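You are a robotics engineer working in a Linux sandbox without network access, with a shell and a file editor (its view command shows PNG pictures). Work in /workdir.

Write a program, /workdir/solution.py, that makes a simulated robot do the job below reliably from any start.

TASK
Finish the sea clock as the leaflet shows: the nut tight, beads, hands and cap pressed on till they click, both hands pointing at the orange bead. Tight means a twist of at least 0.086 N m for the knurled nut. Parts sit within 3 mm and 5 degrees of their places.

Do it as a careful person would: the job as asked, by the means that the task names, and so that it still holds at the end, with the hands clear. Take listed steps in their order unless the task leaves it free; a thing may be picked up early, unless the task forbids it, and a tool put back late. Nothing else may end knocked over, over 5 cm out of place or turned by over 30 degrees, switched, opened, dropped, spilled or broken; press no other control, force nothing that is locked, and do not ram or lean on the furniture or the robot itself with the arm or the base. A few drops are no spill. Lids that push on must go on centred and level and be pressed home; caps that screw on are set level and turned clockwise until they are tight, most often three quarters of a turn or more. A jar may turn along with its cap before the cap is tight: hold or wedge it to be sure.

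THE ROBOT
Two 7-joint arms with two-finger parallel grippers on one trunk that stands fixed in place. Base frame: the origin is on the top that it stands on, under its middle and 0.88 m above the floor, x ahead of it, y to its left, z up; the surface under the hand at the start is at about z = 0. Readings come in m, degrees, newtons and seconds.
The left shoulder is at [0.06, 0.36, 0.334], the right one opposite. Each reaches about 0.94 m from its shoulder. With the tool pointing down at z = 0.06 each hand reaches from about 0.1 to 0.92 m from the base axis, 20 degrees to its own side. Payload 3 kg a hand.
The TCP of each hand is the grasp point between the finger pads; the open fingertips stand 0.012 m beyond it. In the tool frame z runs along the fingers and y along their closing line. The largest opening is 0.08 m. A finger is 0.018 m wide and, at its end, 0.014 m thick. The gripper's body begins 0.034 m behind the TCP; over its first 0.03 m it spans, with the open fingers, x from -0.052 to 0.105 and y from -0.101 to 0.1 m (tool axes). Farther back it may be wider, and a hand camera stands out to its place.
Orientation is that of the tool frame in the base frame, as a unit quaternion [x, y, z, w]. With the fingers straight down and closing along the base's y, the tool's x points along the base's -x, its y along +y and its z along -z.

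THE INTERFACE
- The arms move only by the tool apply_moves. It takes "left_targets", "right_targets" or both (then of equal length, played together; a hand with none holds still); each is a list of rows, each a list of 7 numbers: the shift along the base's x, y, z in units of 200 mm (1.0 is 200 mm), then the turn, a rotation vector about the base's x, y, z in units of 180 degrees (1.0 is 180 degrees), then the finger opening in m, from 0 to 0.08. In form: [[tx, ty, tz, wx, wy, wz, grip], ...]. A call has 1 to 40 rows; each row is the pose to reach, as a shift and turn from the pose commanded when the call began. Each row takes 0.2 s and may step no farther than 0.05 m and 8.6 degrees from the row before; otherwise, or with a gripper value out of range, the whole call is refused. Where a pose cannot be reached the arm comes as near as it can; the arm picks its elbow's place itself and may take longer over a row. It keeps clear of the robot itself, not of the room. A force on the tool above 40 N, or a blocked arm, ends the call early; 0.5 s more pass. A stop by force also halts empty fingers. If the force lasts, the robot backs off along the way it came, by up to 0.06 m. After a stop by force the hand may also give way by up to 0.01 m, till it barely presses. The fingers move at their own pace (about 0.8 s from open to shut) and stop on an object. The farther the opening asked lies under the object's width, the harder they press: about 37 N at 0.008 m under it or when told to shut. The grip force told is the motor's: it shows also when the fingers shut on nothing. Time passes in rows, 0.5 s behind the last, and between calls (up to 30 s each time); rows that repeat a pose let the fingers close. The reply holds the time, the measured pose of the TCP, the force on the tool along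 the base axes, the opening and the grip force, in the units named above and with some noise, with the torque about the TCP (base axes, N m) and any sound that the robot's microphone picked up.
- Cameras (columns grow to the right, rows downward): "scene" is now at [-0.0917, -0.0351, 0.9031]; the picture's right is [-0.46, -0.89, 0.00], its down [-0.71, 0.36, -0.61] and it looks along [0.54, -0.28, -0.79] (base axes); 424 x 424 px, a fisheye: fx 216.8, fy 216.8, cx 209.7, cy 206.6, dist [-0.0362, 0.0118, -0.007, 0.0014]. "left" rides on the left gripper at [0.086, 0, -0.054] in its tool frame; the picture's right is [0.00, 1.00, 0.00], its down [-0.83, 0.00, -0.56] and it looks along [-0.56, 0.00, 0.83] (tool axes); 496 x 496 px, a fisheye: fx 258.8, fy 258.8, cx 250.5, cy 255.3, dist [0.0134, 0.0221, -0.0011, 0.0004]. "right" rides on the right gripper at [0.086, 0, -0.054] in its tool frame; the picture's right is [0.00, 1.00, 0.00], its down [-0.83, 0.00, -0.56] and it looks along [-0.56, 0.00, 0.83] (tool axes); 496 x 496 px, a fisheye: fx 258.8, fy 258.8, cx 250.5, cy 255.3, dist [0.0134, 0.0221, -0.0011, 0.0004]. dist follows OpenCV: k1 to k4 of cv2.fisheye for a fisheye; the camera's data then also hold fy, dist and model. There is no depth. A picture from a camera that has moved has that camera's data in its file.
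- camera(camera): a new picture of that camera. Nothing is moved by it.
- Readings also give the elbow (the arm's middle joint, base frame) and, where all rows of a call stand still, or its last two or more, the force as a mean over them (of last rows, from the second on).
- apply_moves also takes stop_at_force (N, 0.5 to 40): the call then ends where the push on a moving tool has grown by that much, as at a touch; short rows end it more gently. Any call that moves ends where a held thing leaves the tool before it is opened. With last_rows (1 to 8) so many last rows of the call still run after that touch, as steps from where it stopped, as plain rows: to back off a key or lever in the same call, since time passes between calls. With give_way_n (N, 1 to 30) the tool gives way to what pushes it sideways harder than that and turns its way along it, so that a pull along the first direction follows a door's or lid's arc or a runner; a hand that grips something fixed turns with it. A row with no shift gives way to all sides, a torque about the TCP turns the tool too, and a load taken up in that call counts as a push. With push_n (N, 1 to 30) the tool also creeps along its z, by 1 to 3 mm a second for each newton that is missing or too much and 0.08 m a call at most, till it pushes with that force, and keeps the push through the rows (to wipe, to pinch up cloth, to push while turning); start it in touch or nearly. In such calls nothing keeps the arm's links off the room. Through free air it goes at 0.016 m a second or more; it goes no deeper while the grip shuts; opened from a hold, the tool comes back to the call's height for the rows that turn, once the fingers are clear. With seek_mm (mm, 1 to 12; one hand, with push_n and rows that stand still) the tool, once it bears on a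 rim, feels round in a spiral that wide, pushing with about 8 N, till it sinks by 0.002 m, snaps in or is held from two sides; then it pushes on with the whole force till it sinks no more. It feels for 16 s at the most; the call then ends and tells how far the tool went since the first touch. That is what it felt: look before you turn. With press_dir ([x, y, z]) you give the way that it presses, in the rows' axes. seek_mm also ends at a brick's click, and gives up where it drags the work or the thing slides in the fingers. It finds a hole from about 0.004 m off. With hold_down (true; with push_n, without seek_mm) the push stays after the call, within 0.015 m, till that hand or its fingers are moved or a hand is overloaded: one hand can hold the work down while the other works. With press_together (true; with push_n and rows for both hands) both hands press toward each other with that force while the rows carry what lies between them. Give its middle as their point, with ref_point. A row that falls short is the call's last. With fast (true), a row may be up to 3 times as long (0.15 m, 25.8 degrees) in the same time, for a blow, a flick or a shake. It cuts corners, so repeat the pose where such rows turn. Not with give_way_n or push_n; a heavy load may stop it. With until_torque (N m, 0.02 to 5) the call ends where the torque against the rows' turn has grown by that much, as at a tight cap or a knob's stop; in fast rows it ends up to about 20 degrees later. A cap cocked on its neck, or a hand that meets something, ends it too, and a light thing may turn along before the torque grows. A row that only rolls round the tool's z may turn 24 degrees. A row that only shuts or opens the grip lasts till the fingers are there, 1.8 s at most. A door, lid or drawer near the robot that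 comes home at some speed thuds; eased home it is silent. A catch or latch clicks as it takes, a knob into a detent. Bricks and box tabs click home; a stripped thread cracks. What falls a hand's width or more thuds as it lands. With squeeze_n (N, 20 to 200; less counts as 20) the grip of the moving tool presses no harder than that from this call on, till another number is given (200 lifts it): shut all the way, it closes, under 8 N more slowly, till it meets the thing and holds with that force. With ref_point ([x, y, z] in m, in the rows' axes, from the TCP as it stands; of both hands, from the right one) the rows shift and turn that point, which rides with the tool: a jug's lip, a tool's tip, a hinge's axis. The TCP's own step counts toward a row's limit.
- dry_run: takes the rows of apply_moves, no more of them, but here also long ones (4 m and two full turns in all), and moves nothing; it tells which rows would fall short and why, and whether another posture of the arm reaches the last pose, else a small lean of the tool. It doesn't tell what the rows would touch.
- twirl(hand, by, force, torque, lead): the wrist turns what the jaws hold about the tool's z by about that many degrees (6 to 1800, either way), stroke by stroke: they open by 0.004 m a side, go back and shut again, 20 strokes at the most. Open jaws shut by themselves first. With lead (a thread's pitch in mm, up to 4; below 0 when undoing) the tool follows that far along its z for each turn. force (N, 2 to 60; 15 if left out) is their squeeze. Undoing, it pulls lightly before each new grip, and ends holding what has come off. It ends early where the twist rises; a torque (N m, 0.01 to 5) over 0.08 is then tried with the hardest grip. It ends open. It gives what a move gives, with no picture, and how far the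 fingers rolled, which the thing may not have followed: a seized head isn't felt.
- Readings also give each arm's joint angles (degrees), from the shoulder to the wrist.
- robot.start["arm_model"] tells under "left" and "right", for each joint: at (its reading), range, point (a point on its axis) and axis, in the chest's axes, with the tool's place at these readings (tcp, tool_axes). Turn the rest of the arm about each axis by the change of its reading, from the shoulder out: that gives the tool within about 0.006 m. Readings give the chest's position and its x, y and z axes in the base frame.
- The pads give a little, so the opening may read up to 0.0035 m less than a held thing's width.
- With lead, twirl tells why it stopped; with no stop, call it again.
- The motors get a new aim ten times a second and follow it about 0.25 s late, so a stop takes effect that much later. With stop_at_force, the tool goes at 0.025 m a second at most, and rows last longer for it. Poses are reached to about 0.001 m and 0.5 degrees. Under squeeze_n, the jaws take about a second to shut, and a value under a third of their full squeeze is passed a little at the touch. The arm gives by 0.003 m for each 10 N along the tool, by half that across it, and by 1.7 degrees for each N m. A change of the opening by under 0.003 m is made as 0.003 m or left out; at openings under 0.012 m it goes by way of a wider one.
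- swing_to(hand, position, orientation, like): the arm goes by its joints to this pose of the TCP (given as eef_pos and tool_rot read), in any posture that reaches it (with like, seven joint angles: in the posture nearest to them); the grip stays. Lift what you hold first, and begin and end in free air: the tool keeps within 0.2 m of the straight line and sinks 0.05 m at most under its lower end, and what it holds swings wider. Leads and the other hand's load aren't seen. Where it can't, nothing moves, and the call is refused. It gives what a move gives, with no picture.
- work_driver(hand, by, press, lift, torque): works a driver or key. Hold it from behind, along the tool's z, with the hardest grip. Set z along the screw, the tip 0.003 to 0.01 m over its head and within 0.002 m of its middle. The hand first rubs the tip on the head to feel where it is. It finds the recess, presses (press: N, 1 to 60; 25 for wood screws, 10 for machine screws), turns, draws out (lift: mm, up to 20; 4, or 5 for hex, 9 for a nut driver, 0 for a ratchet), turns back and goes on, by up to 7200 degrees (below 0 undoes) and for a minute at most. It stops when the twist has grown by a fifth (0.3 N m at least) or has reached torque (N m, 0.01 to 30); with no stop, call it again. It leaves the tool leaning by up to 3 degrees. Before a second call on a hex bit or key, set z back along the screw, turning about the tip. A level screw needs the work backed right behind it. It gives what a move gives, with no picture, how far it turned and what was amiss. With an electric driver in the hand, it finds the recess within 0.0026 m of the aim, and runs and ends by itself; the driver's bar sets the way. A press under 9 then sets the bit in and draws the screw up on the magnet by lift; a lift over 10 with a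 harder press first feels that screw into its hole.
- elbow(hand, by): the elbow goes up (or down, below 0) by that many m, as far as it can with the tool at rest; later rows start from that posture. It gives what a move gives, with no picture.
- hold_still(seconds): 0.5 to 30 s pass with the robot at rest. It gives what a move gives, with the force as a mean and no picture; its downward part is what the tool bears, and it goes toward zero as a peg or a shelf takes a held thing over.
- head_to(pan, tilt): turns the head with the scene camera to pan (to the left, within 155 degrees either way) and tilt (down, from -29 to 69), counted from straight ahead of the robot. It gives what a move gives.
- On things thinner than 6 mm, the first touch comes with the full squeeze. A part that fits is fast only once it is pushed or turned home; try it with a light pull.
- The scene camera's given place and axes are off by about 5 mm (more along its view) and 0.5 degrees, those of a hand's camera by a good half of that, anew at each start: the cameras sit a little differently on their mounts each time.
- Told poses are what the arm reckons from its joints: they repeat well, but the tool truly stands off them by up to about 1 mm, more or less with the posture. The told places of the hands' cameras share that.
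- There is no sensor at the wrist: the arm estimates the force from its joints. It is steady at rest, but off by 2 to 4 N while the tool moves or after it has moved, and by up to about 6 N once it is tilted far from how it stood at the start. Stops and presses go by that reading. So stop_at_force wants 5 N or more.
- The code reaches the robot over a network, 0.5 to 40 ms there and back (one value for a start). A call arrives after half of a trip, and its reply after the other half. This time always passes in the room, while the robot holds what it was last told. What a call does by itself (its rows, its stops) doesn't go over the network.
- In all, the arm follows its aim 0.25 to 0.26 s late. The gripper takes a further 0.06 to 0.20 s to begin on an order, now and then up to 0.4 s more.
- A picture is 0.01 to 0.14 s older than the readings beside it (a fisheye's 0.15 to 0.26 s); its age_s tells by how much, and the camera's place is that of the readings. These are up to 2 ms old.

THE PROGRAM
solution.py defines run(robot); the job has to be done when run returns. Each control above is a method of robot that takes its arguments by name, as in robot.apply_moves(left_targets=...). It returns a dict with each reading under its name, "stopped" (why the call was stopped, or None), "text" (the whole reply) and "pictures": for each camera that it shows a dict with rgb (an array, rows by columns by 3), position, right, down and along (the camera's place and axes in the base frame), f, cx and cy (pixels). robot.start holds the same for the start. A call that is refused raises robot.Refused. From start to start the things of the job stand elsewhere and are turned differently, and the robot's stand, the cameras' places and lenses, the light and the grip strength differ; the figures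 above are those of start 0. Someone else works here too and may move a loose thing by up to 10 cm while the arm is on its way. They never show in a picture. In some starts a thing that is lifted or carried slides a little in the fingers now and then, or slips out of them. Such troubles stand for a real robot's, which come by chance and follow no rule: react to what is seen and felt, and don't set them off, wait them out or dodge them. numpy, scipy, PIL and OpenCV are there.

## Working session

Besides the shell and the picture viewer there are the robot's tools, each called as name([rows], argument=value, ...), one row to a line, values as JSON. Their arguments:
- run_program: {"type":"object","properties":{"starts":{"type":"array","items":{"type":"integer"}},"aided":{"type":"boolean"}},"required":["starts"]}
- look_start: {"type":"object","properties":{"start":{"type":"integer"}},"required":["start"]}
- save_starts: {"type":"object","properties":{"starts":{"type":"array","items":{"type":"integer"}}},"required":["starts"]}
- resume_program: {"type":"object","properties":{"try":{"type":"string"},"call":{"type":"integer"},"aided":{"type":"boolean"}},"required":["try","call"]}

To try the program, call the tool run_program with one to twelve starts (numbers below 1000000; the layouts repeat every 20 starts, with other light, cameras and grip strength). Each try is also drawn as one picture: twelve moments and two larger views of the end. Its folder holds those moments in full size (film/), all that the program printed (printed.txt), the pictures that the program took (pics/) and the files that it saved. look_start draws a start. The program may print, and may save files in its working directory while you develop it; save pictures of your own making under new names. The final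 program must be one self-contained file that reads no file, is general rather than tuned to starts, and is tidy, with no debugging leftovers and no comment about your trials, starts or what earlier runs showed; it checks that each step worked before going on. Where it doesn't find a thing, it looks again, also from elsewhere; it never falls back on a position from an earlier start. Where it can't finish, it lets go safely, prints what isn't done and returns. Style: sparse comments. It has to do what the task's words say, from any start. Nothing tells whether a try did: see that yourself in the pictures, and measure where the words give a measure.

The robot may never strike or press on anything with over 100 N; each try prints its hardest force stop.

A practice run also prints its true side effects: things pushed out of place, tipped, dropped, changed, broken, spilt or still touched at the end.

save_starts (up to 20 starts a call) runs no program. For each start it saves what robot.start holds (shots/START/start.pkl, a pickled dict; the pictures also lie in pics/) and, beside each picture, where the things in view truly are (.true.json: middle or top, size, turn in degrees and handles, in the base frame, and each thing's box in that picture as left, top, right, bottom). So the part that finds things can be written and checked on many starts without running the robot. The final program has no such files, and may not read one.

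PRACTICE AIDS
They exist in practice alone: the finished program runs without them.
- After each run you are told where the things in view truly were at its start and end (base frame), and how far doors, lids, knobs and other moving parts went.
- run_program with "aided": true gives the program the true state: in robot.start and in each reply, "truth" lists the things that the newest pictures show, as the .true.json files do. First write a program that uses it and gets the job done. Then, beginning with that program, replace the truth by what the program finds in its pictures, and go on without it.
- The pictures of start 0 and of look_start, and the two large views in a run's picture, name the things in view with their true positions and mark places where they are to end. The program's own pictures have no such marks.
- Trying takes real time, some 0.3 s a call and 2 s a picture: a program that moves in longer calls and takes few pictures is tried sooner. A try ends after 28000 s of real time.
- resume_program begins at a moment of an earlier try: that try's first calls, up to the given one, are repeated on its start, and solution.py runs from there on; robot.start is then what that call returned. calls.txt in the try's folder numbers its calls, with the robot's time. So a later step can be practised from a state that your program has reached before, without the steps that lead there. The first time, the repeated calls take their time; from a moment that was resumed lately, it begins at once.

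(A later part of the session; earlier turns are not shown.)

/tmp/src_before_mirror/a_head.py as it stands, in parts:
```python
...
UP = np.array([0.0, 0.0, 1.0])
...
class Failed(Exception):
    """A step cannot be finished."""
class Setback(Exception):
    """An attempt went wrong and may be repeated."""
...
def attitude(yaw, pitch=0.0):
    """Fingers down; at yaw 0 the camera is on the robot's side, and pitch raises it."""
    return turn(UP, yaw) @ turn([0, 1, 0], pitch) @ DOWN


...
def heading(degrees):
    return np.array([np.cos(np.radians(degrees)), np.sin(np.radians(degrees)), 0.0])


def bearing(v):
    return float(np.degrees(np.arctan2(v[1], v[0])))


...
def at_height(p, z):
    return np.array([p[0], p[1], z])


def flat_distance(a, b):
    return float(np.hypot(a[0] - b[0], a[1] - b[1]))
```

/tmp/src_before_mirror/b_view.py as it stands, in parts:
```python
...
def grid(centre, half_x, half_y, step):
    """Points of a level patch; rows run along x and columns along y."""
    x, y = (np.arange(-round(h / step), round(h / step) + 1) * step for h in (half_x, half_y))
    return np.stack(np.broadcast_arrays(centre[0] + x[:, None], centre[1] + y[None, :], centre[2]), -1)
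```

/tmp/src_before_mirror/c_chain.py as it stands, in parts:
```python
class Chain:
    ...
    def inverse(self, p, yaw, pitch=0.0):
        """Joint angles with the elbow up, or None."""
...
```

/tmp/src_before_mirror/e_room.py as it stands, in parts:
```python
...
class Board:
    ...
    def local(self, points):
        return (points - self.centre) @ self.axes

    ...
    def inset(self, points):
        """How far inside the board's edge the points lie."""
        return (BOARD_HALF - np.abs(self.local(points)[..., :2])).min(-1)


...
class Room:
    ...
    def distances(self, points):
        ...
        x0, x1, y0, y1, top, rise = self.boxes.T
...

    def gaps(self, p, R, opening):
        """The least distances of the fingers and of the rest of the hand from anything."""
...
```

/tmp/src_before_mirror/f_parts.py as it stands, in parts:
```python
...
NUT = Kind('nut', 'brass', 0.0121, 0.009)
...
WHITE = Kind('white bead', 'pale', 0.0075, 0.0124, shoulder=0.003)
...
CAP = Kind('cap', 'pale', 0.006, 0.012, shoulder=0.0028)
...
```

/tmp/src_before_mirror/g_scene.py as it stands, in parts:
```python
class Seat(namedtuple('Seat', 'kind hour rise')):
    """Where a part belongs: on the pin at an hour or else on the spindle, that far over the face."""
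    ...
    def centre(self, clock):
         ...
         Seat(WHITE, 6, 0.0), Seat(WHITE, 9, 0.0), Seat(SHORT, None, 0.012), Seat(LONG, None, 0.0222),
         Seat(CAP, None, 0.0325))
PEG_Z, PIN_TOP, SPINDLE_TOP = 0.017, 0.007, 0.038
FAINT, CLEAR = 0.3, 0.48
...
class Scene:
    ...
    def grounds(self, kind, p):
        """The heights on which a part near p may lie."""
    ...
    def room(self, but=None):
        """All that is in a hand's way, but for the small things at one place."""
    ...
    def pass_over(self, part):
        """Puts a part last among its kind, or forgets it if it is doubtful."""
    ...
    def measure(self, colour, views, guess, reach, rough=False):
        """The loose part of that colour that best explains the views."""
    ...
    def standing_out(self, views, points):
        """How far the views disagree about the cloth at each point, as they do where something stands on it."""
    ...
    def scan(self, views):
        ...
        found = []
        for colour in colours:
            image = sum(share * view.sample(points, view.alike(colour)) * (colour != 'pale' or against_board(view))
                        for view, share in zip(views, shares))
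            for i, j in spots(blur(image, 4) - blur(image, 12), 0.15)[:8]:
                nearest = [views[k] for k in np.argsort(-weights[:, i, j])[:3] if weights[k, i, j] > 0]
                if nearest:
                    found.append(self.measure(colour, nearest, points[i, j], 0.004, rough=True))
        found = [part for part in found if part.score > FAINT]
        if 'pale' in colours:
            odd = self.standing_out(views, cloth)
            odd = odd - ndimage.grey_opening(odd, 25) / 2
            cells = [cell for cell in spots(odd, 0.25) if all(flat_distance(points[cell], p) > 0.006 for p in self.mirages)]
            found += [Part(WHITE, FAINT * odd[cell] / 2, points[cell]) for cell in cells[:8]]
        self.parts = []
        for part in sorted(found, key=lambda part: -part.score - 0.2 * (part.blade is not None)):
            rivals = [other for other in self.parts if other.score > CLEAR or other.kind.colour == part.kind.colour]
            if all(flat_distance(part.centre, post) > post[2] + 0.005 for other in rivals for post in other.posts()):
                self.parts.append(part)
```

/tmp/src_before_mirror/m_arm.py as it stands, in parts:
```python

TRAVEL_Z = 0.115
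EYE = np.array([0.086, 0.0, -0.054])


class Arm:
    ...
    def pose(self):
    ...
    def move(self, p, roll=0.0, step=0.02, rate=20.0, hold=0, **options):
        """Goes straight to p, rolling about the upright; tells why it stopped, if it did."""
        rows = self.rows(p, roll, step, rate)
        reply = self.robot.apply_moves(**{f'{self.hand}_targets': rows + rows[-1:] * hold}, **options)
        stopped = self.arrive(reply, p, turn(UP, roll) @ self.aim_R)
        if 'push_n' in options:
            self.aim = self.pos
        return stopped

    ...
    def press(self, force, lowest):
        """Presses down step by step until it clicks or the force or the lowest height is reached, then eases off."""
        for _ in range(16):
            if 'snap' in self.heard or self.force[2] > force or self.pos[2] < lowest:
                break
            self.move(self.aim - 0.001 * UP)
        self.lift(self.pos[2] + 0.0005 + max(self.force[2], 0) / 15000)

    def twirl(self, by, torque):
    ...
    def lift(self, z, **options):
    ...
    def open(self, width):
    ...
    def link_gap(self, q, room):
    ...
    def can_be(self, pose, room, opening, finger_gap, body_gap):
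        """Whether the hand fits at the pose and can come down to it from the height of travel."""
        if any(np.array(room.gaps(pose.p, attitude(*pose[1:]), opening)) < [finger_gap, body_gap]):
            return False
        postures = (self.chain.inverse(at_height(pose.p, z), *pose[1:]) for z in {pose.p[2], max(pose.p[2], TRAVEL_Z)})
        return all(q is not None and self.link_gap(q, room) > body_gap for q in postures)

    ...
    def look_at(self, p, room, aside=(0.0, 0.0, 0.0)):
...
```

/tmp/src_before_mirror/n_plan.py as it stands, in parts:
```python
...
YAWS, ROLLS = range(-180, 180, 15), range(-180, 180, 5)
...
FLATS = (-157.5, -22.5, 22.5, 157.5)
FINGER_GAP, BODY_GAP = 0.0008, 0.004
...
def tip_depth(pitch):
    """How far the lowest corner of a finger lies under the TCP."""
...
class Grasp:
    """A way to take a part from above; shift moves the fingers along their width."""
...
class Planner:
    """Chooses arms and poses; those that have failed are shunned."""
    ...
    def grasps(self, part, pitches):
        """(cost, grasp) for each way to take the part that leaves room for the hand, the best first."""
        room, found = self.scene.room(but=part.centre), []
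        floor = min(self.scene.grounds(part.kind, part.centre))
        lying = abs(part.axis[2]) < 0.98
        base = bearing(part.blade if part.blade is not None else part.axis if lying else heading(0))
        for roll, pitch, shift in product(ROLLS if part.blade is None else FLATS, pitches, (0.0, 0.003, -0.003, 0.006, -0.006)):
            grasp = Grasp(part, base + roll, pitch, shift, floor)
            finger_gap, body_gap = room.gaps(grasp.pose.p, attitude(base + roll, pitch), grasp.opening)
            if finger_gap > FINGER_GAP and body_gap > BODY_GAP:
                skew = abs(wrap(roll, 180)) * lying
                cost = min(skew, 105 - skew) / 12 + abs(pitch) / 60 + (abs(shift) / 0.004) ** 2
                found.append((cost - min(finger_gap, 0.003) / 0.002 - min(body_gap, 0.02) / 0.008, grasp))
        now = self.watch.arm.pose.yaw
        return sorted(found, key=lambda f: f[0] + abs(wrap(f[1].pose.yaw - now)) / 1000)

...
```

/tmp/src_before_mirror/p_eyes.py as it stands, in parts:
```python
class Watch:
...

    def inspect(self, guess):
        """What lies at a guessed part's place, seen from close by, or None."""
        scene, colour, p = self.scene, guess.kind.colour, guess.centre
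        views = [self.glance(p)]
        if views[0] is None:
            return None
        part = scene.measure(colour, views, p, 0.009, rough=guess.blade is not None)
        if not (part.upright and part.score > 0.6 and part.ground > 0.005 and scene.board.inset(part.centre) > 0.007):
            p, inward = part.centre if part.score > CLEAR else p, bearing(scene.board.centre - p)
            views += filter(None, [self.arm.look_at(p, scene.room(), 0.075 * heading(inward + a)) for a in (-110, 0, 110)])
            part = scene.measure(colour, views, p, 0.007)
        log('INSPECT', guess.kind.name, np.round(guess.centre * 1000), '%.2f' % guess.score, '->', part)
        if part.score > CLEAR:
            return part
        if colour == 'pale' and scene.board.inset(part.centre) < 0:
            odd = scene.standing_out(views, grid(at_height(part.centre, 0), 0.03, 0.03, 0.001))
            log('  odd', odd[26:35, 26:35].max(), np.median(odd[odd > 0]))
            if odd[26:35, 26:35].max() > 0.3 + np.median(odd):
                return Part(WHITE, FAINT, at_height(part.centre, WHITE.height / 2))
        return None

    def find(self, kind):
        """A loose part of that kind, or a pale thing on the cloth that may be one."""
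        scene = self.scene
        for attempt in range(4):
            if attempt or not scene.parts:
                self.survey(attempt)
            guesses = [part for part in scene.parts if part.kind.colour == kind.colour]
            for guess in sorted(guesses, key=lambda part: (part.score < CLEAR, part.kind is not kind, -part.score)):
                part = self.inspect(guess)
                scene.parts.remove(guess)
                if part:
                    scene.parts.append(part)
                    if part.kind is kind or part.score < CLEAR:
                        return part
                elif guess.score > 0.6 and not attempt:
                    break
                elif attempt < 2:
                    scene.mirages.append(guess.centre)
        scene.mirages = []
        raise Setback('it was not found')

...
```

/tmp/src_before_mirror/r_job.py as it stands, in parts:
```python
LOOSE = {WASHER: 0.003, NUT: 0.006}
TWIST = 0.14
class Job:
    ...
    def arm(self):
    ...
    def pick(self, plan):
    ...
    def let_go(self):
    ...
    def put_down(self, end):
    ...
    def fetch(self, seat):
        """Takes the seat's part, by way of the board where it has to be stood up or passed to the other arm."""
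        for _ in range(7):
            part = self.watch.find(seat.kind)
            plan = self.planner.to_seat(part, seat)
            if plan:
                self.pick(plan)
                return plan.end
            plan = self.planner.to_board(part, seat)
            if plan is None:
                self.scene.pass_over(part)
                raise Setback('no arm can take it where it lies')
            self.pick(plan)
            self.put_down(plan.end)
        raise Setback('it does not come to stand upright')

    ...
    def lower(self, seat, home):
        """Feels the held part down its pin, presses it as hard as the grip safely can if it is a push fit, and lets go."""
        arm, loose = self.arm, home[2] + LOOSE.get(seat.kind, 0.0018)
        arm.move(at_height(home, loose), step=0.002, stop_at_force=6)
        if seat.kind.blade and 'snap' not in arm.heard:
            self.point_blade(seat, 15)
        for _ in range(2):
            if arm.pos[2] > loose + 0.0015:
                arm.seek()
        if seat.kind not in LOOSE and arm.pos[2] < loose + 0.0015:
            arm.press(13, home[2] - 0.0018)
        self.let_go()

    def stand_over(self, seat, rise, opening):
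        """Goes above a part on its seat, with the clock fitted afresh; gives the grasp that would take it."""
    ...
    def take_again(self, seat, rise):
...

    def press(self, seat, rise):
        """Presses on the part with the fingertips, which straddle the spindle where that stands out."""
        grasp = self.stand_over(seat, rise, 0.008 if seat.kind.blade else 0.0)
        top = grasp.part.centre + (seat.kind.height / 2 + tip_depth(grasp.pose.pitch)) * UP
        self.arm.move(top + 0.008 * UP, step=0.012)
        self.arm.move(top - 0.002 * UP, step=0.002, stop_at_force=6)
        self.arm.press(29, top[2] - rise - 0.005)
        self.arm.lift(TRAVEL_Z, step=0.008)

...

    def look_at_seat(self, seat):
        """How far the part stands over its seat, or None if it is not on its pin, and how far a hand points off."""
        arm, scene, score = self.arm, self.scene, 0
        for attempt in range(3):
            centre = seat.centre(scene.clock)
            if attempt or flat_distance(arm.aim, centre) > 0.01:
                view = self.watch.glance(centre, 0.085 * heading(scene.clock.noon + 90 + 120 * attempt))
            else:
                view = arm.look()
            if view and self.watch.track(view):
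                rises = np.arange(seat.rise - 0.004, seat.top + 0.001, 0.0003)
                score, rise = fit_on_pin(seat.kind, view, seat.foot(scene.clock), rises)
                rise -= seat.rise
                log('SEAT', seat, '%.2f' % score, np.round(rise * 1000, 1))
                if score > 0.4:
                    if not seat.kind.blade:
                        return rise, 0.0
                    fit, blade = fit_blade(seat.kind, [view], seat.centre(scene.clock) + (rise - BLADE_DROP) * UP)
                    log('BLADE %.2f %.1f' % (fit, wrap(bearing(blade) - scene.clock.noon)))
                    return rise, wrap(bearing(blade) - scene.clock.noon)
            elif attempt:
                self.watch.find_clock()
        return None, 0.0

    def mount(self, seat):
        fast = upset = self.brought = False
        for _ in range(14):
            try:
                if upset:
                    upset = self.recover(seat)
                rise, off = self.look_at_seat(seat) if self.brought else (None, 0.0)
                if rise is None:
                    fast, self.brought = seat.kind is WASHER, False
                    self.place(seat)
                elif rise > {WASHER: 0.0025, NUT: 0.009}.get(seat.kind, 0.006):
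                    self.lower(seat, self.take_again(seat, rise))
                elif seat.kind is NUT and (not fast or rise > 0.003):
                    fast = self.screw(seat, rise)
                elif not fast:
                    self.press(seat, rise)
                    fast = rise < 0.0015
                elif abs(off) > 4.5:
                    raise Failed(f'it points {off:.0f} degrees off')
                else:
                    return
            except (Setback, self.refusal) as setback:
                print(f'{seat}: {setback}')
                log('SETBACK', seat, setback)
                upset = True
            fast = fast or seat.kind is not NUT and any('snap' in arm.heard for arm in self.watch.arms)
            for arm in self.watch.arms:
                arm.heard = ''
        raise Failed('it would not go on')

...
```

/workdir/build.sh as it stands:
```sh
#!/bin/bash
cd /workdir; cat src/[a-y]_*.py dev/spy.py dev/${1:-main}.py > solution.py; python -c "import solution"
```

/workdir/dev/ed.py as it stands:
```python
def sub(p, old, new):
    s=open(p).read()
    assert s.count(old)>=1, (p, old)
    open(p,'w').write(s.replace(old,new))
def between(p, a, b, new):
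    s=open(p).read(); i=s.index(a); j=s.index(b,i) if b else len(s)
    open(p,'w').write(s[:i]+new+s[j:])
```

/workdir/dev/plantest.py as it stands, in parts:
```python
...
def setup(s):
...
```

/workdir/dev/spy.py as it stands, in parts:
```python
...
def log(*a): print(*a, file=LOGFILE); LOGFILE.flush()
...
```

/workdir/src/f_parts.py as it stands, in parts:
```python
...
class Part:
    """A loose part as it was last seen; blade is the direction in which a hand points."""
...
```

```bash
cd /workdir && cat > /tmp/t4.py <<'E'
import re,glob
# for every seat: list of (event) with heights
for f in sorted(glob.glob('/workdir/runs/034_*/log.txt')):
    seat=None; out=[]; calib={}
    for l in open(f):
        if l.startswith('====='):
            if out and seat not in ('nut','washer'): print(f[18:25],seat[:12],' '.join(out))
            seat=l[10:].strip(); out=[]
        elif l.startswith('SEAT'): out.append('S[%s]'%' '.join(l.split()[-2:]))
        elif l.startswith('SETBACK'): out.append('SB')
        else:
            m=re.match(r'\s+#\d+ apply (\w) \S+ \[(.*?)\] yaw \S+ pitch (\S+) F \[(.*?)\] Tz \S+ w (\S+) (.*)',l)
            if m:
                z=float(m[2].split(',')[2]); fz=float(m[4].split(',')[2]); w=float(m[5])
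                if 'seek' in m[6]: out.append('seek%.1f'%z)
                elif 'snap' in m[6]: out.append('%sSNAP%.1f/%d'%('p' if w<9 else '',z,fz))
                elif "force': 6" in m[6] and z>40: out.append('%s%.1f/%d'%('p' if w<9 else 'l',z,fz))
                elif fz>24: out.append('%.1f/%d'%(z,fz))
    if out and seat not in ('nut','washer'): print(f[18:25],seat[:12],' '.join(out))
E
python /tmp/t4.py | cut -c1-170
```

```text
start0/ orange bead  SB SB SB SB SB SB SB SB SB SB SB SB SB SB
start1/ orange bead  l52.4/1 SNAP50.3/5 S[0.82 -0.2]
start1/ white bead a l55.8/3 seek50.2 S[0.95 -0.2]
start1/ white bead a l54.8/3 seek50.2 S[1.03 -0.8]
start1/ white bead a SB SB SB SB SB SB SB SB SB SB SB SB SB SB
start11 orange bead  l52.8/-1 SNAP50.7/7 S[0.91 0.4]
start11 white bead a SB l53.0/0 SNAP50.7/10 S[0.95 0.1]
start11 white bead a l54.9/0 seek50.5 S[0.63 -0.8]
start11 white bead a l55.6/1 seek50.9 SNAP49.9/11 S[0.75 0.3]
start11 short hand l64.8/0 SNAP63.3/5 S[0.71 -0.4]
start11 long hand l74.8/1 SNAP72.7/10 S[0.75 -0.2]
start11 cap l87.4/4 seek82.5 SNAP81.2/13 S[0.64 -0.7]
start12 orange bead  l55.5/0 seek50.5 S[0.92 -0.4]
start12 white bead a l53.1/0 SNAP50.5/9 S[0.77 0.3]
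start12 white bead a l55.0/1 seek50.6 S[0.61 -0.8]
start12 white bead a l55.3/1 seek50.9 S[0.93 -0.5]
start12 short hand l64.5/1 SNAP63.3/-2 S[0.74 0.5]
start12 long hand SB l75.4/1 SNAP73.6/7 S[0.77 0.2]
start12 cap l87.4/1 seek83.0 S[0.60 -0.4]
start15 orange bead  l54.8/1 seek50.5 S[0.92 0.1]
start15 white bead a l52.2/0 SNAP50.8/5 S[0.92 -0.2]
start15 white bead a l55.5/0 seek50.4 S[0.70 -1.0]
start15 white bead a SB SB SB l52.3/0 SNAP50.9/13 S[1.01 -0.8]
start15 short hand l72.4/0 seek64.5 S[0.60 1.4] p70.4/0 pSNAP68.9/18 S[0.79 1.0]
start15 long hand l75.2/0 SNAP72.8/11 S[0.77 -0.2]
start15 cap l88.5/1 seek84.4 S[0.54 0.7] p92.2/1 pSNAP90.8/17 S[0.69 -0.4]
start19 orange bead  l55.3/0 seek50.2 S[0.78 0.3]
start19 white bead a l55.3/0 seek50.5 S[0.94 0.1]
start19 white bead a l55.0/-1 seek50.7 S[0.77 -0.5]
start19 white bead a l52.9/0 SNAP49.6/4 S[0.58 0.1]
start19 short hand l72.1/0 seek63.3 S[0.74 -0.9]
start19 long hand l75.0/0 SNAP72.6/8 S[0.75 -0.6]
start19 cap l87.7/2 seek84.2 S[0.53 1.4] p92.6/1 pSNAP91.2/14 S[0.56 -0.2]
start2/ orange bead  l56.4/0 seek50.1 S[0.77 0.4]
start2/ white bead a l55.0/0 seek50.5 S[0.96 -0.5]
start2/ white bead a l55.1/1 seek50.4 S[0.95 -0.3]
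start2/ white bead a l52.6/-1 SNAP50.4/4 S[0.60 -1.3]
start2/ short hand l72.0/2 seek63.0 S[0.70 0.5]
start2/ long hand l86.8/0 seek73.2 S[0.76 -1.0]
start2/ cap SB SB
start3/ orange bead  l55.2/0 seek49.7 S[0.94 -0.2]
start3/ white bead a SB l54.6/1 seek50.2 S[0.94 0.2]
start3/ white bead a l55.3/0 seek49.9 S[0.77 -0.2]
start3/ white bead a SB SB l55.4/0 seek50.5 S[0.93 -0.3]
start3/ short hand l64.7/0 SNAP63.3/11 S[0.72 0.3]
start3/ long hand SB l86.5/0 seek72.4 S[0.76 0.1]
start3/ cap l85.2/0 SNAP82.2/7 S[0.69 -0.1]
start4/ orange bead  l56.0/1 seek50.0 S[0.84 0.3]
start4/ white bead a l54.8/0 seek50.0 S[0.89 0.1]
start4/ white bead a l55.2/0 seek50.4 S[0.78 -1.4]
start4/ white bead a l54.6/1 seek50.0 S[0.67 -1.3]
start4/ short hand l66.1/1 seek65.3 SNAP64.0/11 S[0.74 0.3]
start4/ long hand l74.7/1 SNAP73.2/5 S[0.77 -0.8]
start4/ cap SB SB SB SB SB SB SB SB SB SB SB SB SB SB
start6/ orange bead  l54.8/1 seek51.6 SNAP50.0/12 S[0.91 0.6]
start6/ white bead a l52.6/1 SNAP50.4/7 S[0.91 0.6]
start6/ white bead a l55.6/2 seek50.3 S[0.54 -0.7]
start6/ white bead a l52.5/2 SNAP50.4/10 S[0.50 2.0]
start6/ short hand l72.3/2 seek63.0 S[0.76 -1.8]
start6/ long hand l86.6/0 seek74.4 SNAP72.8/12 S[0.74 -0.2]
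start6/ cap SB l87.7/3 seek84.3 S[0.12 3.2] SB l87.8/0 seek79.9 S[0.06 -0.2] S[0.11 0.8] S[0.11 1.8] SB SB SB SB SB SB SB SB SB SB
start8/ orange bead  l52.3/1 SNAP50.4/10 S[0.85 0.1]
start8/ white bead a l55.3/0 seek51.2 SNAP50.2/11 S[0.89 -0.4]
start8/ white bead a l56.4/0 seek50.5 S[1.02 -0.7]
start8/ white bead a SB SB SB l55.2/1 seek50.1 S[0.79 -0.2]
start8/ short hand l72.0/0 seek62.7 S[0.75 -0.3]
start8/ long hand l86.6/0 seek73.1 S[0.74 -0.1]
start8/ cap l87.1/0 seek82.4 S[0.45 1.1]
```

```bash
cd /workdir && grep -H SETBACK runs/034_*/log.txt | sed 's/runs.034_//; s/.log.txt:SETBACK//' | uniq -c | cut -c1-120; grep -h -B6 'SETBACK nut it slipped' runs/034_*/log.txt | cut -c1-330; grep -h 'commanded pose' runs/034_start6/printed.txt | head -3
```

```text
      1 start0 nut it slipped out of the fingers
     14 start0 orange bead at 12 o'clock no arm can take it where it lies
     14 start1 white bead at 9 o'clock no arm can take it where it lies
      1 start11 nut the fingers shut on nothing
      1 start11 white bead at 3 o'clock it is no longer there
      1 start12 nut it slipped out of the fingers
      1 start12 long hand it slipped out of the fingers
      3 start15 white bead at 9 o'clock no arm can take it where it lies
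      2 start2 cap no arm can take it where it lies
      1 start3 white bead at 3 o'clock it slipped out of the fingers
      2 start3 white bead at 9 o'clock the arm does not get there
      1 start3 long hand it slipped out of the fingers
      1 start4 nut it slipped out of the fingers
      1 start4 cap no arm can take it where it lies
      6 start4 cap the arm does not get there
      1 start4 cap no arm can take it where it lies
      3 start4 cap the fingers shut on nothing
      1 start4 cap no arm can take it where it lies
      2 start4 cap the fingers shut on nothing
      1 start6 cap no arm can take it where it lies
      1 start6 cap the fingers shut on nothing
     10 start6 cap no arm can take it where it lies
      2 start8 white bead at 9 o'clock no arm can take it where it lies
      1 start8 white bead at 9 o'clock it slipped out of the fingers
   #82 camera r 28 
NEAR 0.56 [-1.2  0.8 -0. ] [0.5 1.  0. ]
   #83 apply r t111/184 [297.8, 126.0, 41.5] yaw 40.1 pitch -0.0 F [-0.9, 1.6, 2.1] Tz 0.11 w 32.0  
   #84 apply r t113/186 [297.5, 125.4, 24.8] yaw 40.1 pitch -0.0 F [-1.1, 1.7, 0.7] Tz 0.22 w 32.0 {'stop_at_force': 7} 
   #85 apply r t114/189 [297.6, 125.3, 24.8] yaw 40.0 pitch -0.0 F [-1.0, 1.5, 0.8] Tz 0.22 w 23.0 {'squeeze_n': 60} 
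   #86 apply r t115/191 [297.3, 125.3, 61.9] yaw 40.1 pitch -0.0 F [0.2, 2.4, 0.6] Tz -0.04 w 0.0  ['stopped in row 5 (right hand): the held thing left the tool; the commanded pose is now the measured one']
SETBACK nut it slipped out of the fingers
--
   #77 camera r 25 
NEAR 0.74 [-0.5  0.6  0. ] [0.5 1.  0. ]
   #78 apply r t106/167 [303.4, 211.3, 42.4] yaw 20.0 pitch 0.1 F [1.2, 0.4, 0.9] Tz 0.07 w 32.1  
   #79 apply r t107/168 [303.2, 211.3, 24.1] yaw 20.0 pitch 0.1 F [0.6, -0.1, 1.4] Tz 0.04 w 32.1 {'stop_at_force': 7} 
   #80 apply r t108/171 [303.2, 211.3, 24.2] yaw 20.0 pitch 0.1 F [0.6, 0.1, 1.5] Tz 0.05 w 22.9 {'squeeze_n': 60} 
   #81 apply r t110/173 [303.3, 211.1, 88.8] yaw 20.0 pitch 0.1 F [-0.2, -0.3, -0.2] Tz -0.04 w 0.0  ['stopped in row 8 (right hand): the held thing left the tool; the commanded pose is now the measured one']
SETBACK nut it slipped out of the fingers
--
   #74 camera r 25 
NEAR 0.68 [-0.4  0.2  0. ] [0.5 1.  0. ]
   #75 apply r t95/152 [276.9, 140.9, 41.9] yaw 20.0 pitch -0.1 F [-0.5, 0.7, -0.2] Tz 0.08 w 32.0  
   #76 apply r t96/154 [277.0, 141.2, 24.5] yaw 20.0 pitch -0.1 F [0.2, 1.2, 0.7] Tz 0.08 w 32.0 {'stop_at_force': 7} 
   #77 apply r t97/155 [277.1, 141.3, 24.6] yaw 20.0 pitch -0.1 F [0.3, 1.4, 1.1] Tz 0.07 w 23.2 {'squeeze_n': 60} 
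   #78 apply r t99/158 [276.3, 141.0, 84.7] yaw 20.0 pitch -0.2 F [-0.2, 0.9, -1.1] Tz 0.09 w 0.0  ['stopped in row 7 (right hand): the held thing left the tool; the commanded pose is now the measured one']
SETBACK nut it slipped out of the fingers
```

```bash
cd /workdir && python - <<'E'
import sys; sys.path.insert(0,'dev')
from ed import *
sub('src/g_scene.py',"Seat(CAP, None, 0.0325)","Seat(CAP, None, 0.032)")
sub('src/g_scene.py',"found = [part for part in found if part.score > FAINT]","found = [part for part in found if part.score > FAINT and fixed.distances(part.centre[None])[0] > 0.001]")
sub('src/g_scene.py',"flat_distance(points[cell], p) > 0.006 for p in self.mirages","flat_distance(points[cell], p) > 0.008 for p in self.mirages")
sub('src/g_scene.py',"""                self.parts.append(part)
""","""                wanted = sum(seat.kind.colour == part.kind.colour for seat in self.to_do)
                if sum(other.kind.colour == part.kind.colour for other in self.parts) >= wanted:
                    part.score = min(part.score, CLEAR - 0.001)
                self.parts.append(part)
""")
sub('src/m_arm.py',"""            self.aim = self.pos
""","""            self.aim = self.pos - GIVE * options['push_n'] * UP
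""")
sub('src/m_arm.py',"TRAVEL_Z = 0.115\n","TRAVEL_Z = 0.115\nGIVE = 0.0003  # m for each newton along the tool\n")
sub('src/n_plan.py',"""        floor = min(self.scene.grounds(part.kind, part.centre))
""","""        floors = [z for z in self.scene.grounds(part.kind, part.centre) if z < max(part.centre[2], part.ground + 0.004)]
""")
sub('src/n_plan.py',"""        for roll, pitch, shift in product(ROLLS if part.blade is None else FLATS, pitches, (0.0, 0.003, -0.003, 0.006, -0.006)):
""","""        rolls, shifts = ROLLS if part.blade is None else FLATS, (0.0, 0.003, -0.003, 0.006, -0.006)
        for roll, pitch, shift, floor in product(rolls, pitches, shifts, floors):
""")
sub('src/n_plan.py',"(abs(shift) / 0.004) ** 2\n","(abs(shift) / 0.004) ** 2 + max(floor - part.ground, 0) / 0.002\n")
between('src/p_eyes.py',"        if not (part.upright and part.score > 0.6","    def find(self",'''        plain = part.upright and part.score > 0.6 and part.ground > 0.005 and scene.board.inset(part.centre) > 0.007
        if colour == 'pale' or not plain:
            p, inward = part.centre if part.score > CLEAR else p, bearing(scene.board.centre - p)
            views += filter(None, [self.arm.look_at(p, scene.room(), 0.075 * heading(inward + a)) for a in (-110, 0, 110)])
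            part = scene.measure(colour, views, p, 0.007)
        log('INSPECT', guess.kind.name, np.round(guess.centre * 1000), '%.2f' % guess.score, '->', part)
        if part.score > CLEAR:
            return part
        if colour != 'pale':
            return part if desperate and part.score > FAINT else None
        odd = scene.standing_out(views, grid(at_height(part.centre, 0), 0.03, 0.03, 0.001))
        log('  odd', odd[26:35, 26:35].max(), np.median(odd))
        if part.score > FAINT + 0.05 or scene.board.inset(part.centre) < 0 and odd[26:35, 26:35].max() > 0.3 + np.median(odd):
            return Part(WHITE, FAINT, at_height(part.centre, part.ground + WHITE.height / 2))
        return None

''')
sub('src/p_eyes.py',"def inspect(self, guess):","def inspect(self, guess, desperate):")
sub('src/p_eyes.py',"part = self.inspect(guess)","part = self.inspect(guess, attempt > 1)")
sub('src/r_job.py',"""        for _ in range(7):
            part = self.watch.find(seat.kind)""","""        for _ in range(10):
            part = self.watch.find(seat.kind)""")
sub('src/r_job.py',"""            if plan is None:
                self.scene.pass_over(part)
                raise Setback('no arm can take it where it lies')
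            self.pick(plan)
            self.put_down(plan.end)
""","""            if plan:
                self.pick(plan)
                self.put_down(plan.end)
            else:
                self.scene.pass_over(part)
                if part.score > CLEAR:
                    raise Setback('no arm can take it where it lies')
""")
sub('src/r_job.py',"""        if seat.kind not in LOOSE and arm.pos[2] < loose + 0.0015:
""","""        if arm.pos[2] > home[2] + max(seat.top - seat.rise - 0.003, 0.004):
            raise Setback('it does not find its pin')
        if seat.kind not in LOOSE and arm.pos[2] < loose + 0.0015:
""")
between('src/r_job.py',"    def press(self, seat, rise):","    def look_at_seat",'''    def press(self, seat, rise, force):
        """Presses on the part with the fingertips, which straddle the spindle; gives how far over its seat it feels."""
        grasp = self.stand_over(seat, rise, 0.012 if seat.kind is NUT else 0.008 if seat.kind.blade else 0.0)
        top = seat.centre(self.scene.clock)[2] + seat.kind.height / 2 + tip_depth(grasp.pose.pitch)
        self.arm.move(at_height(grasp.pose.p, top + max(rise, 0.002) + 0.008), step=0.012)
        self.arm.lift(top - 0.002, step=0.002, stop_at_force=6)
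        felt = self.arm.press(force, top - 0.005) - top
        log('FELT %.1f' % (1000 * felt))
        self.arm.lift(TRAVEL_Z, step=0.008)
        return felt

    def screw(self, seat, rise):
        """Runs the nut down its thread and tightens it; tells whether it took the twist and sits on the washer."""
        self.take_again(seat, rise)
        for _ in range(5):
            if self.arm.twirl(900, torque=0.06)['stopped']:
                break
        tight = 'torque' in (self.arm.twirl(24, torque=TWIST)['stopped'] or '')
        self.let_go()
        return tight and self.press(seat, 0.006, 8) < 0.002

''')
sub('src/r_job.py',"""                elif seat.kind is NUT and (not fast or rise > 0.003):
                    fast = self.screw(seat, rise)
                elif not fast:
                    self.press(seat, rise)
                    fast = rise < 0.0015
""","""                elif not fast:
                    fast = self.screw(seat, rise) if seat.kind is NUT else self.press(seat, rise, 29) < 0.001
""")
sub('src/m_arm.py',"""        self.lift(self.pos[2] + 0.0005 + max(self.force[2], 0) / 15000)
""","""        reached = self.pos[2]
        self.lift(reached + 0.0005 + max(self.force[2], 0) / 15000)
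        return reached
""")
sub('src/m_arm.py','is reached, then eases off."""','is reached; gives the height."""')
E
./build.sh; python dev/plantest.py 2>&1 | cut -c1-220
```

```text
0 [284. -10.] 0 wa:r0 nu:r0 or:r0 wh:r0 wh:r0 wh:r0 sh:l0 lo:l0 ca:l0 6s
1 [284. -10.] 0 wa:r0 nu:r0 or:r0 wh:r-23/-23>r0 wh:r0 wh:r0 sh:l0 lo:l0 ca:l0 10s
2 [284. -10.] 0 wa:r0 nu:r0 or:r0 wh:r0 wh:r0 wh:r0 sh:l0 lo:l0 ca:l0 6s
3 [284.  40.] 0 wa:r0 nu:r0 or:r0 wh:r-23/-23>r0 wh:r-23/-23>r0 wh:r0 sh:r15/15>r0 lo:l-15/-15>r0 ca:l0 16s
Traceback (most recent call last):
  File "/workdir/dev/plantest.py", line 27, in <module>
    plan=plan or P.to_board(part,seat); sc.parts.remove(part); W.arm=plan.arm; g=plan.grasp
                                                                     ^^^^^^^^
AttributeError: 'NoneType' object has no attribute 'arm'
```

```bash
cd /workdir && python - <<'E'
import sys; sys.path.insert(0,'dev')
from ed import *
sub('dev/plantest.py',"sc.parts.remove(part); W.arm=plan.arm; g=plan.grasp","sc.parts.remove(part)\n                if not plan: raise Failed('no plan')\n                W.arm=plan.arm; g=plan.grasp")
E
(python dev/plantest.py 4 5 6 7 8 9 10 11 > /tmp/p1 2>&1 &); python dev/plantest.py 12 13 14 15 16 17 18 19 > /tmp/p2 2>&1; sleep 20; cat /tmp/p1 /tmp/p2 | cut -c1-220
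```

```text
4 [284. -10.] 0 wa:r0 nu:r0 or:r0 wh:r0 wh:r-23/-23>r0 wh:r0/0>l0 sh:l0 lo:l0 ca:FAIL(no plan [-107, -294, 6]) 23s
5 [279.  -4.] 0 wa:r0 nu:r0 or:r0 wh:r0 wh:r0/0>l0 wh:r0 sh:l0 lo:l0 ca:l15/15>l0 20s
6 [284. -10.] 0 wa:r0 nu:r0 or:r0 wh:r0 wh:r15/15>r0 wh:r0 sh:r0 lo:l0 ca:l-29/-29>l0 13s
7 [244.  -4.] -2 wa:r0 nu:r0 or:r0 wh:r0 wh:r-23/-23>r0 wh:r0 sh:l0 lo:l0 ca:l0 12s
8 [284. -10.] 0 wa:r0 nu:r0 or:r0 wh:r0 wh:r-15/-15>r0 wh:r0 sh:l0 lo:l0 ca:l-15/-15>l0 16s
9 [284. -60.] 0 wa:r0 nu:r0 or:r0 wh:r0 wh:r0 wh:r0 sh:l0 lo:l0 ca:l-23/-23>l0 10s
12 [284.  40.] 0 wa:r0 nu:r0 or:r0 wh:r0 wh:r-15/-15>r0 wh:r0 sh:r0 lo:l0/0>l0 ca:l0 12s
13 [284. -10.] 0 wa:r0 nu:r0 or:r0 wh:r-29/-29>l0 wh:r0 wh:r0 sh:r0 lo:r30/30>r0 ca:l-23/-23>l0 18s
14 [276. -10.] 0 wa:r0 nu:r0 or:r-29/-29>r0 wh:r0 wh:r0 wh:r0 sh:l0 lo:l0 ca:l-15/-15>l0 15s
15 [284. -10.] 0 wa:r0 nu:r0 or:r0 wh:r0 wh:r0 wh:r0 sh:l0 lo:l45/45>l0 ca:l0 6s
16 [284. -10.] 0 wa:r0 nu:r0 or:r-29/-29>r0 wh:r0 wh:r-15/-15>r0 wh:r-15/-15>r0 sh:l0 lo:l0 ca:l0 17s
17 [277.  53.] 1 wa:r0 nu:r0 or:r0 wh:r0 wh:r15/15>r0 wh:r-15/-15>r0 sh:r0 lo:r0 ca:l0 22s
18 [284. -10.] 0 wa:r0 nu:r0 or:r0 wh:r0 wh:r0 wh:r0 sh:l0 lo:l0 (no cap) 5s
19 [255.   2.] 0 wa:r0 nu:r0 or:r0 wh:r0 wh:r-23/-23>r0 wh:r30 sh:l0 lo:l0 ca:l0 10s
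```

```bash
cd /workdir && cat /tmp/p1 | tail -2; cat > /tmp/t5.py <<'E'
import sys; sys.path.insert(0,'/workdir/dev')
from plantest import *
W,sc=setup(4); P=Planner(W)
part=[p for p in sc.parts if p.kind is CAP][0]; print(part, sc.board.local(part.centre))
sc.parts=[part]
room=sc.room(but=part.centre)
res=[]
for pitch in (-40,-35,-29,-23,-15,0,15,30,45,55):
    best=[]
    for yaw in range(-180,180,5):
        for shift in (0,0.003,-0.003,0.006,-0.006):
            g=Grasp(part,yaw,pitch,shift,0); fg,bg=room.gaps(g.pose.p,attitude(yaw,pitch),g.opening)
            best.append((min(fg-FINGER_GAP,bg-BODY_GAP),yaw,shift,fg,bg,g))
    best.sort(key=lambda b:-b[0])
    o=[]
    for b in best[:4]:
        r=[]
        for arm in W.arms:
            qs=[arm.chain.inverse(at_height(b[5].pose.p,z),b[1],pitch) for z in (b[5].pose.p[2],TRAVEL_Z)]
            r.append('-' if any(q is None for q in qs) else '%d'%(1000*min(arm.link_gap(q,room) for q in qs)))
        o.append('y%d s%d f%.1f b%.1f %s'%(b[1],b[2]*1000,b[3]*1000,b[4]*1000,'/'.join(r)))
    print(pitch,' | '.join(o))
E
python /tmp/t5.py; cat dev/ex22.py 2>/dev/null | head -40
```

```text
10 [284. 290.] 0 wa:r15 nu:r15 or:l-23/-23>r-23 wh:l30 wh:l30/30>r0 wh:l15/15>r0 sh:r15 lo:r0 ca:r0 31s
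11 [284. -10.] 0 wa:r0 nu:r0 or:r0 wh:r0 wh:r0 wh:r0 sh:l0 lo:l0 ca:l0 5s
cap 1.00 [177.0, -304.0, 6.0] T0 [-0.107 -0.294  0.006]
-40 y175 s0 f0.6 b-4.0 -/14 | y175 s3 f0.8 b-4.0 -/13 | y175 s-3 f-0.9 b-4.0 -/16 | y175 s6 f-1.9 b-4.0 -/12
-35 y170 s0 f-0.4 b3.1 -/7 | y170 s3 f-0.1 b0.6 -/6 | y165 s0 f-2.0 b0.5 -/5 | y175 s-3 f-0.9 b0.3 -/9
-29 y-145 s-6 f2.0 b6.3 -/2 | y-155 s-3 f2.0 b5.8 -/3 | y-150 s-3 f2.0 b5.3 -/2 | y-140 s-6 f2.0 b5.7 -/0
-23 y-155 s-6 f0.4 b2.2 -/-1 | y-150 s-6 f1.2 b1.8 -/-1 | y-160 s-6 f0.1 b1.6 -/-1 | y-145 s-6 f2.0 b0.5 -/-2
-15 y-155 s-6 f-0.0 b-6.0 -/-8 | y-150 s-6 f0.7 b-6.4 -/-8 | y-160 s-6 f-1.3 b-6.6 -/-8 | y-145 s-6 f1.8 b-7.7 -/-8
0 y-155 s-6 f-2.2 b-19.2 -/-21 | y170 s-6 f-5.5 b-19.5 -/-22 | y-150 s-6 f-0.7 b-19.6 -/-21 | y-160 s-6 f-3.5 b-19.8 -/-21
15 y-20 s6 f-7.0 b-21.6 -/-21 | y-20 s3 f-7.0 b-21.9 -/-22 | y-20 s0 f-6.6 b-23.0 -/-22 | y70 s6 f-3.3 b-23.1 -/-
30 y75 s6 f-2.7 b-11.0 -/39 | y-25 s6 f-7.0 b-13.0 -/-2 | y-20 s6 f-7.0 b-13.2 -/0 | y75 s3 f-0.1 b-14.0 -/39
45 y70 s6 f-1.3 b1.5 -/0 | y40 s6 f2.0 b1.3 -/14 | y65 s6 f-0.2 b1.3 -/-1 | y60 s6 f1.0 b0.8 -/0
55 y65 s0 f1.0 b-10.9 5/-40 | y65 s3 f1.0 b-10.9 5/-40 | y65 s-3 f-1.5 b-10.9 5/-39 | y65 s6 f-0.1 b-10.9 5/-40
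import re
def run(robot):
    W = Watch(robot); right, left = W.arms; W.begin(); left.calibrated = True; W.use(left)
    arm = left; arm.open(0.026); room = W.scene.room()
    for base, ths in ((BASES[1], (20, 45, 70)), (0 * UP, (0,))):
      for th in ths:
        for rel, pitch in ((0, 45), (0, 30), (0, 0), (45, 45), (45, 0), (90, 0), (135, 0), (135, -25), (180, 0), (180, -15), (180, -32), (225, -32), (270, 0), (315, 45)):
            pose = Pose(base + 0.23 * heading(th) + 0.15 * UP, th + rel, pitch)
            if not (arm.can_be(pose, room, 0.03, 0.015, 0.015) and arm.travel(pose, room)): log('no way', th, rel, pitch); continue
            for z in (0.015, 0.06, 0.115):
                P = [base + r * heading(th) + z * UP for r in 0.23 - 0.005 * np.arange(40)]
                t = robot.dry_run(left_targets=[[*(p - arm.aim) / 0.2, 0, 0, 0, arm.grip] for p in P])['text']
                m = re.search(r'\(row (\d+): ([^;]*); short by ([\d.]+) m', t)
                log('|'.join(map(str, ['RES', round(base[1], 2), th, rel, pitch, z, *(m.groups() if m else [t[:80]])])))
```

```bash
cd /workdir && python - <<'E'
import sys; sys.path.insert(0,'dev')
from ed import *
sub('src/m_arm.py',"self.link_gap(q, room) > body_gap for q","self.link_gap(q, room) > body_gap - 0.004 for q")
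E
./build.sh; python dev/plantest.py 4 | cut -c1-200
```

```text
4 [284. -10.] 0 wa:r0 nu:r0 or:r0 wh:r0 wh:r-23/-23>r0 wh:r0/0>l0 sh:l0 lo:l0 ca:l-29/-29>l0 25s
```

run_program(starts=[20,21,22,24,25,26,27,29,30,33,36,38], aided=true)

```text
start 20: the program ran to its end; ended at 637 s after 286 calls; force stops 0; side effects: none; picture: runs/039_start20/film.png
truly, at the start (base frame, m): clock face middle [0.269, 0.004, 0.041], turned 94.0 degrees; washer middle [0.353, 0.125, 0.019], turned -90.0 degrees; knurled nut middle [0.297, 0.125, 0.014], turned -90.0 degrees; short hand middle [0.219, -0.153, 0.014], turned 10.0 degrees; long hand middle [0.278, -0.204, 0.014], turned -169.0 degrees; spindle cap middle [0.245, -0.267, 0.015], turned -25.0 degrees; orange hour bead middle [0.351, 0.289, 0.009], turned 3.0 degrees; white hour bead middle [0.361, 0.162, 0.015], turned 25.0 degrees; white hour bead middle [0.2, 0.234, 0.015], turned 41.0 degrees; white hour bead middle [0.213, 0.196, 0.015], turned 82.0 degrees; resin stirrer head middle [0.396, 0.45, 0.299], slid to 0.0 (shut 0.0, open 0.11); resin stirrer paddle middle [0.348, 0.45, 0.184], turned to 0.0 degrees (shut 0.0, open 360.0); paint shaker rubber cup middle [0.453, 0.23, 0.082], slid to -0.0 (shut 0.0, open 0.004); sea clock leaflet middle [0.515, -0.078, 0.133], turned -91.0 degrees; paint shaker middle [0.453, 0.23, 0.035], turned -90.0 degrees; resin stirrer power switch middle [0.399, 0.398, 0.035], turned to -0.0 degrees (shut 0.0, open 40.0)
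truly, at the end (base frame, m): clock face middle [0.262, 0.003, 0.041], turned 99.0 degrees; washer middle [0.262, 0.003, 0.036], turned -75.0 degrees; knurled nut middle [0.262, 0.003, 0.042], turned -19.0 degrees; short hand middle [0.219, -0.153, 0.014], turned 10.0 degrees; long hand middle [0.278, -0.204, 0.014], turned -169.0 degrees; orange hour bead middle [0.351, 0.289, 0.009], turned 4.0 degrees; white hour bead middle [0.361, 0.162, 0.015], turned 25.0 degrees; white hour bead middle [0.2, 0.234, 0.015], turned 41.0 degrees; white hour bead middle [0.213, 0.196, 0.015], turned 82.0 degrees; ink bottle middle [0.565, -0.397, 0.578], turned -108.0 degrees; ink bottle middle [0.568, -0.35, 0.578], turned -110.0 degrees; ink bottle middle [0.569, -0.304, 0.578], turned -58.0 degrees; ink bottle middle [0.567, -0.445, 0.578], turned -112.0 degrees; ink bottle middle [0.567, -0.252, 0.578], turned -100.0 degrees; ink bottle middle [0.566, -0.493, 0.578], turned -91.0 degrees; resin stirrer head middle [0.396, 0.45, 0.299], slid to 0.0 (shut 0.0, open 0.11)
truly, parts that move: resin stirrer head slides from 0 (shut) to 110 (open) mm: 0 at the start, 0 to 0 on the way, 0 at the end; resin stirrer paddle turns from 0 (shut) to 360 (open) degrees: 0 at the start, 0 to 0 on the way, 0 at the end; paint shaker rubber cup slides from 0 (shut) to 4 (open) mm: -0 at the start, -0 to -0 on the way, -0 at the end; resin stirrer power switch turns from 0 (shut) to 40 (open) degrees: -0 at the start, -0 to -0 on the way, -0 at the end; resin bench first stack first drawer slides from 0 (shut) to 380 (open) mm: 0 at the start, 0 to 0 on the way, 0 at the end; ultraviolet lamp tray slides from 0 (shut) to 130 (open) mm: 0 at the start, 0 to 0 on the way, 0 at the end; ultraviolet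 lamp start button slides from 0 (shut) to 3 (open) mm: -0 at the start, -0 to -0 on the way, -0 at the end
orange bead at 12 o'clock: no arm can take it where it lies
orange bead at 12 o'clock: no arm can take it where it lies
orange bead at 12 o'clock: no arm can take it where it lies
orange bead at 12 o'clock: no arm can take it where it lies
orange bead at 12 o'clock: no arm can take it where it lies
orange bead at 12 o'clock: no arm can take it where it lies
orange bead at 12 o'clock: no arm can take it where it lies
orange bead at 12 o'clock: no arm can take it where it lies
orange bead at 12 o'clock: no arm can take it where it lies
orange bead at 12 o'clock: no arm can take it where it lies
orange bead at 12 o'clock: no arm can take it where it lies
orange bead at 12 o'clock: no arm can take it where it lies
orange bead at 12 o'clock: no arm can take it where it lies
orange bead at 12 o'clock: no arm can take it where it lies
Stopped: it would not go on
Not done: orange bead at 12 o'clock, white bead at 3 o'clock, white bead at 6 o'clock, white bead at 9 o'clock, short hand, long hand, cap

start 21: the program ran to its end; ended at 770 s after 434 calls; force stops 0; side effects: none; picture: runs/039_start21/film.png
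truly, at the start (base frame, m): clock face middle [0.271, -0.011, 0.041], turned 28.0 degrees; washer middle [0.353, 0.125, 0.019], turned -90.0 degrees; knurled nut middle [0.297, 0.125, 0.014], turned -90.0 degrees; short hand middle [0.177, -0.164, 0.014], turned 103.0 degrees; long hand middle [0.33, -0.234, 0.014], turned -78.0 degrees; spindle cap middle [0.267, -0.292, 0.015], turned 45.0 degrees; orange hour bead middle [0.297, 0.306, 0.006], turned 15.0 degrees; white hour bead middle [0.372, 0.192, 0.015], turned 66.0 degrees; white hour bead middle [0.21, 0.228, 0.015], turned 102.0 degrees; white hour bead middle [0.204, 0.181, 0.015], turned -165.0 degrees; resin stirrer head middle [0.396, 0.45, 0.299], slid to 0.0 (shut 0.0, open 0.11); resin stirrer paddle middle [0.348, 0.45, 0.184], turned to 0.0 degrees (shut 0.0, open 360.0); sea clock leaflet middle [0.515, -0.077, 0.133], turned -88.0 degrees; paint shaker plug middle [0.673, 0.15, 0.24], turned -90.0 degrees; ink bottle middle [0.567, -0.252, 0.578], turned -100.0 degrees; paint shaker rubber cup middle [0.453, 0.23, 0.082], slid to -0.0 (shut 0.0, open 0.004)
truly, at the end (base frame, m): clock face middle [0.269, -0.009, 0.041], turned 28.0 degrees; washer middle [0.269, -0.009, 0.036], turned -114.0 degrees; knurled nut middle [0.269, -0.009, 0.042], turned -135.0 degrees; short hand middle [0.26, 0.008, 0.052], turned 29.0 degrees; long hand middle [0.255, 0.019, 0.062], turned 27.0 degrees; spindle cap middle [0.269, -0.009, 0.073], turned 106.0 degrees; orange hour bead middle [0.238, 0.05, 0.041], turned 26.0 degrees; white hour bead middle [0.211, -0.04, 0.041], turned -125.0 degrees; white hour bead middle [0.3, -0.067, 0.041], turned 72.0 degrees; white hour bead middle [0.327,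 0.022, 0.041], turned -135.0 degrees; ink bottle middle [0.565, -0.397, 0.578], turned -108.0 degrees; ink bottle middle [0.568, -0.35, 0.578], turned -110.0 degrees; ink bottle middle [0.569, -0.303, 0.578], turned -58.0 degrees; ink bottle middle [0.567, -0.445, 0.578], turned -112.0 degrees; ink bottle middle [0.567, -0.252, 0.578], turned -100.0 degrees; resin stirrer head middle [0.396, 0.45, 0.299], slid to 0.0 (shut 0.0, open 0.11)
truly, parts that move: resin stirrer head slides from 0 (shut) to 110 (open) mm: 0 at the start, 0 to 0 on the way, 0 at the end; resin stirrer paddle turns from 0 (shut) to 360 (open) degrees: 0 at the start, 0 to 0 on the way, 0 at the end; paint shaker rubber cup slides from 0 (shut) to 4 (open) mm: -0 at the start, -0 to -0 on the way, -0 at the end; resin stirrer power switch turns from 0 (shut) to 40 (open) degrees: -0 at the start, -0 to -0 on the way, -0 at the end; resin bench first stack first drawer slides from 0 (shut) to 380 (open) mm: 0 at the start, 0 to 0 on the way, 0 at the end; ultraviolet lamp tray slides from 0 (shut) to 130 (open) mm: 0 at the start, 0 to 0 on the way, 0 at the end; ultraviolet lamp start button slides from 0 (shut) to 3 (open) mm: -0 at the start, -0 to -0 on the way, -0 at the end
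The clock is finished.

start 22: the program ran to its end; ended at 760 s after 430 calls; force stops 0; side effects: none; picture: runs/039_start22/film.png
truly, at the start (base frame, m): clock face middle [0.246, 0.01, 0.041], turned 5.0 degrees; washer middle [0.353, 0.125, 0.019], turned -90.0 degrees; knurled nut middle [0.297, 0.125, 0.014], turned -90.0 degrees; short hand middle [0.244, -0.148, 0.014], turned -13.0 degrees; long hand middle [0.328, -0.195, 0.014], turned -90.0 degrees; spindle cap middle [0.264, -0.297, 0.015], turned 116.0 degrees; orange hour bead middle [0.367, 0.29, 0.006], turned 178.0 degrees; white hour bead middle [0.359, 0.169, 0.015], turned 74.0 degrees; white hour bead middle [0.236, 0.216, 0.015], turned 95.0 degrees; white hour bead middle [0.201, 0.144, 0.015], turned 64.0 degrees; resin stirrer head middle [0.396, 0.45, 0.299], slid to 0.0 (shut 0.0, open 0.11); sea clock leaflet middle [0.51, -0.064, 0.133], turned -91.0 degrees; resin stirrer plug middle [0.673, 0.35, 0.24], turned -90.0 degrees; paint shaker plug middle [0.673, 0.15, 0.24], turned -90.0 degrees; resin stirrer paddle middle [0.348, 0.45, 0.184], turned to 0.0 degrees (shut 0.0, open 360.0); paint shaker rubber cup middle [0.453, 0.23, 0.082], slid to -0.0 (shut 0.0, open 0.004)
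truly, at the end (base frame, m): clock face middle [0.245, 0.003, 0.041], turned 4.0 degrees; washer middle [0.245, 0.004, 0.036], turned -115.0 degrees; knurled nut middle [0.245, 0.003, 0.042], turned -120.0 degrees; short hand middle [0.243, 0.022, 0.052], turned 5.0 degrees; long hand middle [0.243, 0.034, 0.062], turned 3.0 degrees; spindle cap middle [0.245, 0.003, 0.073], turned 167.0 degrees; orange hour bead middle [0.241, 0.069, 0.041], turned -166.0 degrees; white hour bead middle [0.249, -0.063, 0.041], turned 15.0 degrees; white hour bead middle [0.311, 0.007, 0.041], turned 72.0 degrees; white hour bead middle [0.179, -0.001, 0.041], turned -52.0 degrees; ink bottle middle [0.568, -0.35, 0.578], turned -110.0 degrees; ink bottle middle [0.565, -0.397, 0.578], turned -108.0 degrees; ink bottle middle [0.569, -0.304, 0.578], turned -58.0 degrees; ink bottle middle [0.567, -0.445, 0.578], turned -112.0 degrees; ink bottle middle [0.567, -0.252, 0.578], turned -100.0 degrees; resin stirrer head middle [0.396, 0.45, 0.299], slid to 0.0 (shut 0.0, open 0.11)
truly, parts that move: resin stirrer head slides from 0 (shut) to 110 (open) mm: 0 at the start, 0 to 0 on the way, 0 at the end; resin stirrer paddle turns from 0 (shut) to 360 (open) degrees: 0 at the start, 0 to 0 on the way, 0 at the end; paint shaker rubber cup slides from 0 (shut) to 4 (open) mm: -0 at the start, -0 to -0 on the way, -0 at the end; resin bench first stack first drawer slides from 0 (shut) to 380 (open) mm: 0 at the start, 0 to 0 on the way, 0 at the end; resin stirrer power switch turns from 0 (shut) to 40 (open) degrees: -0 at the start, -0 to -0 on the way, -0 at the end; ultraviolet lamp tray slides from 0 (shut) to 130 (open) mm: 0 at the start, 0 to 0 on the way, 0 at the end; ultraviolet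 lamp start button slides from 0 (shut) to 3 (open) mm: -0 at the start, -0 to -0 on the way, -0 at the end
white bead at 3 o'clock: it is no longer there
The clock is finished.

start 24: the program ran to its end; ended at 1052 s after 635 calls; force stops 0; side effects: none; picture: runs/039_start24/film.png
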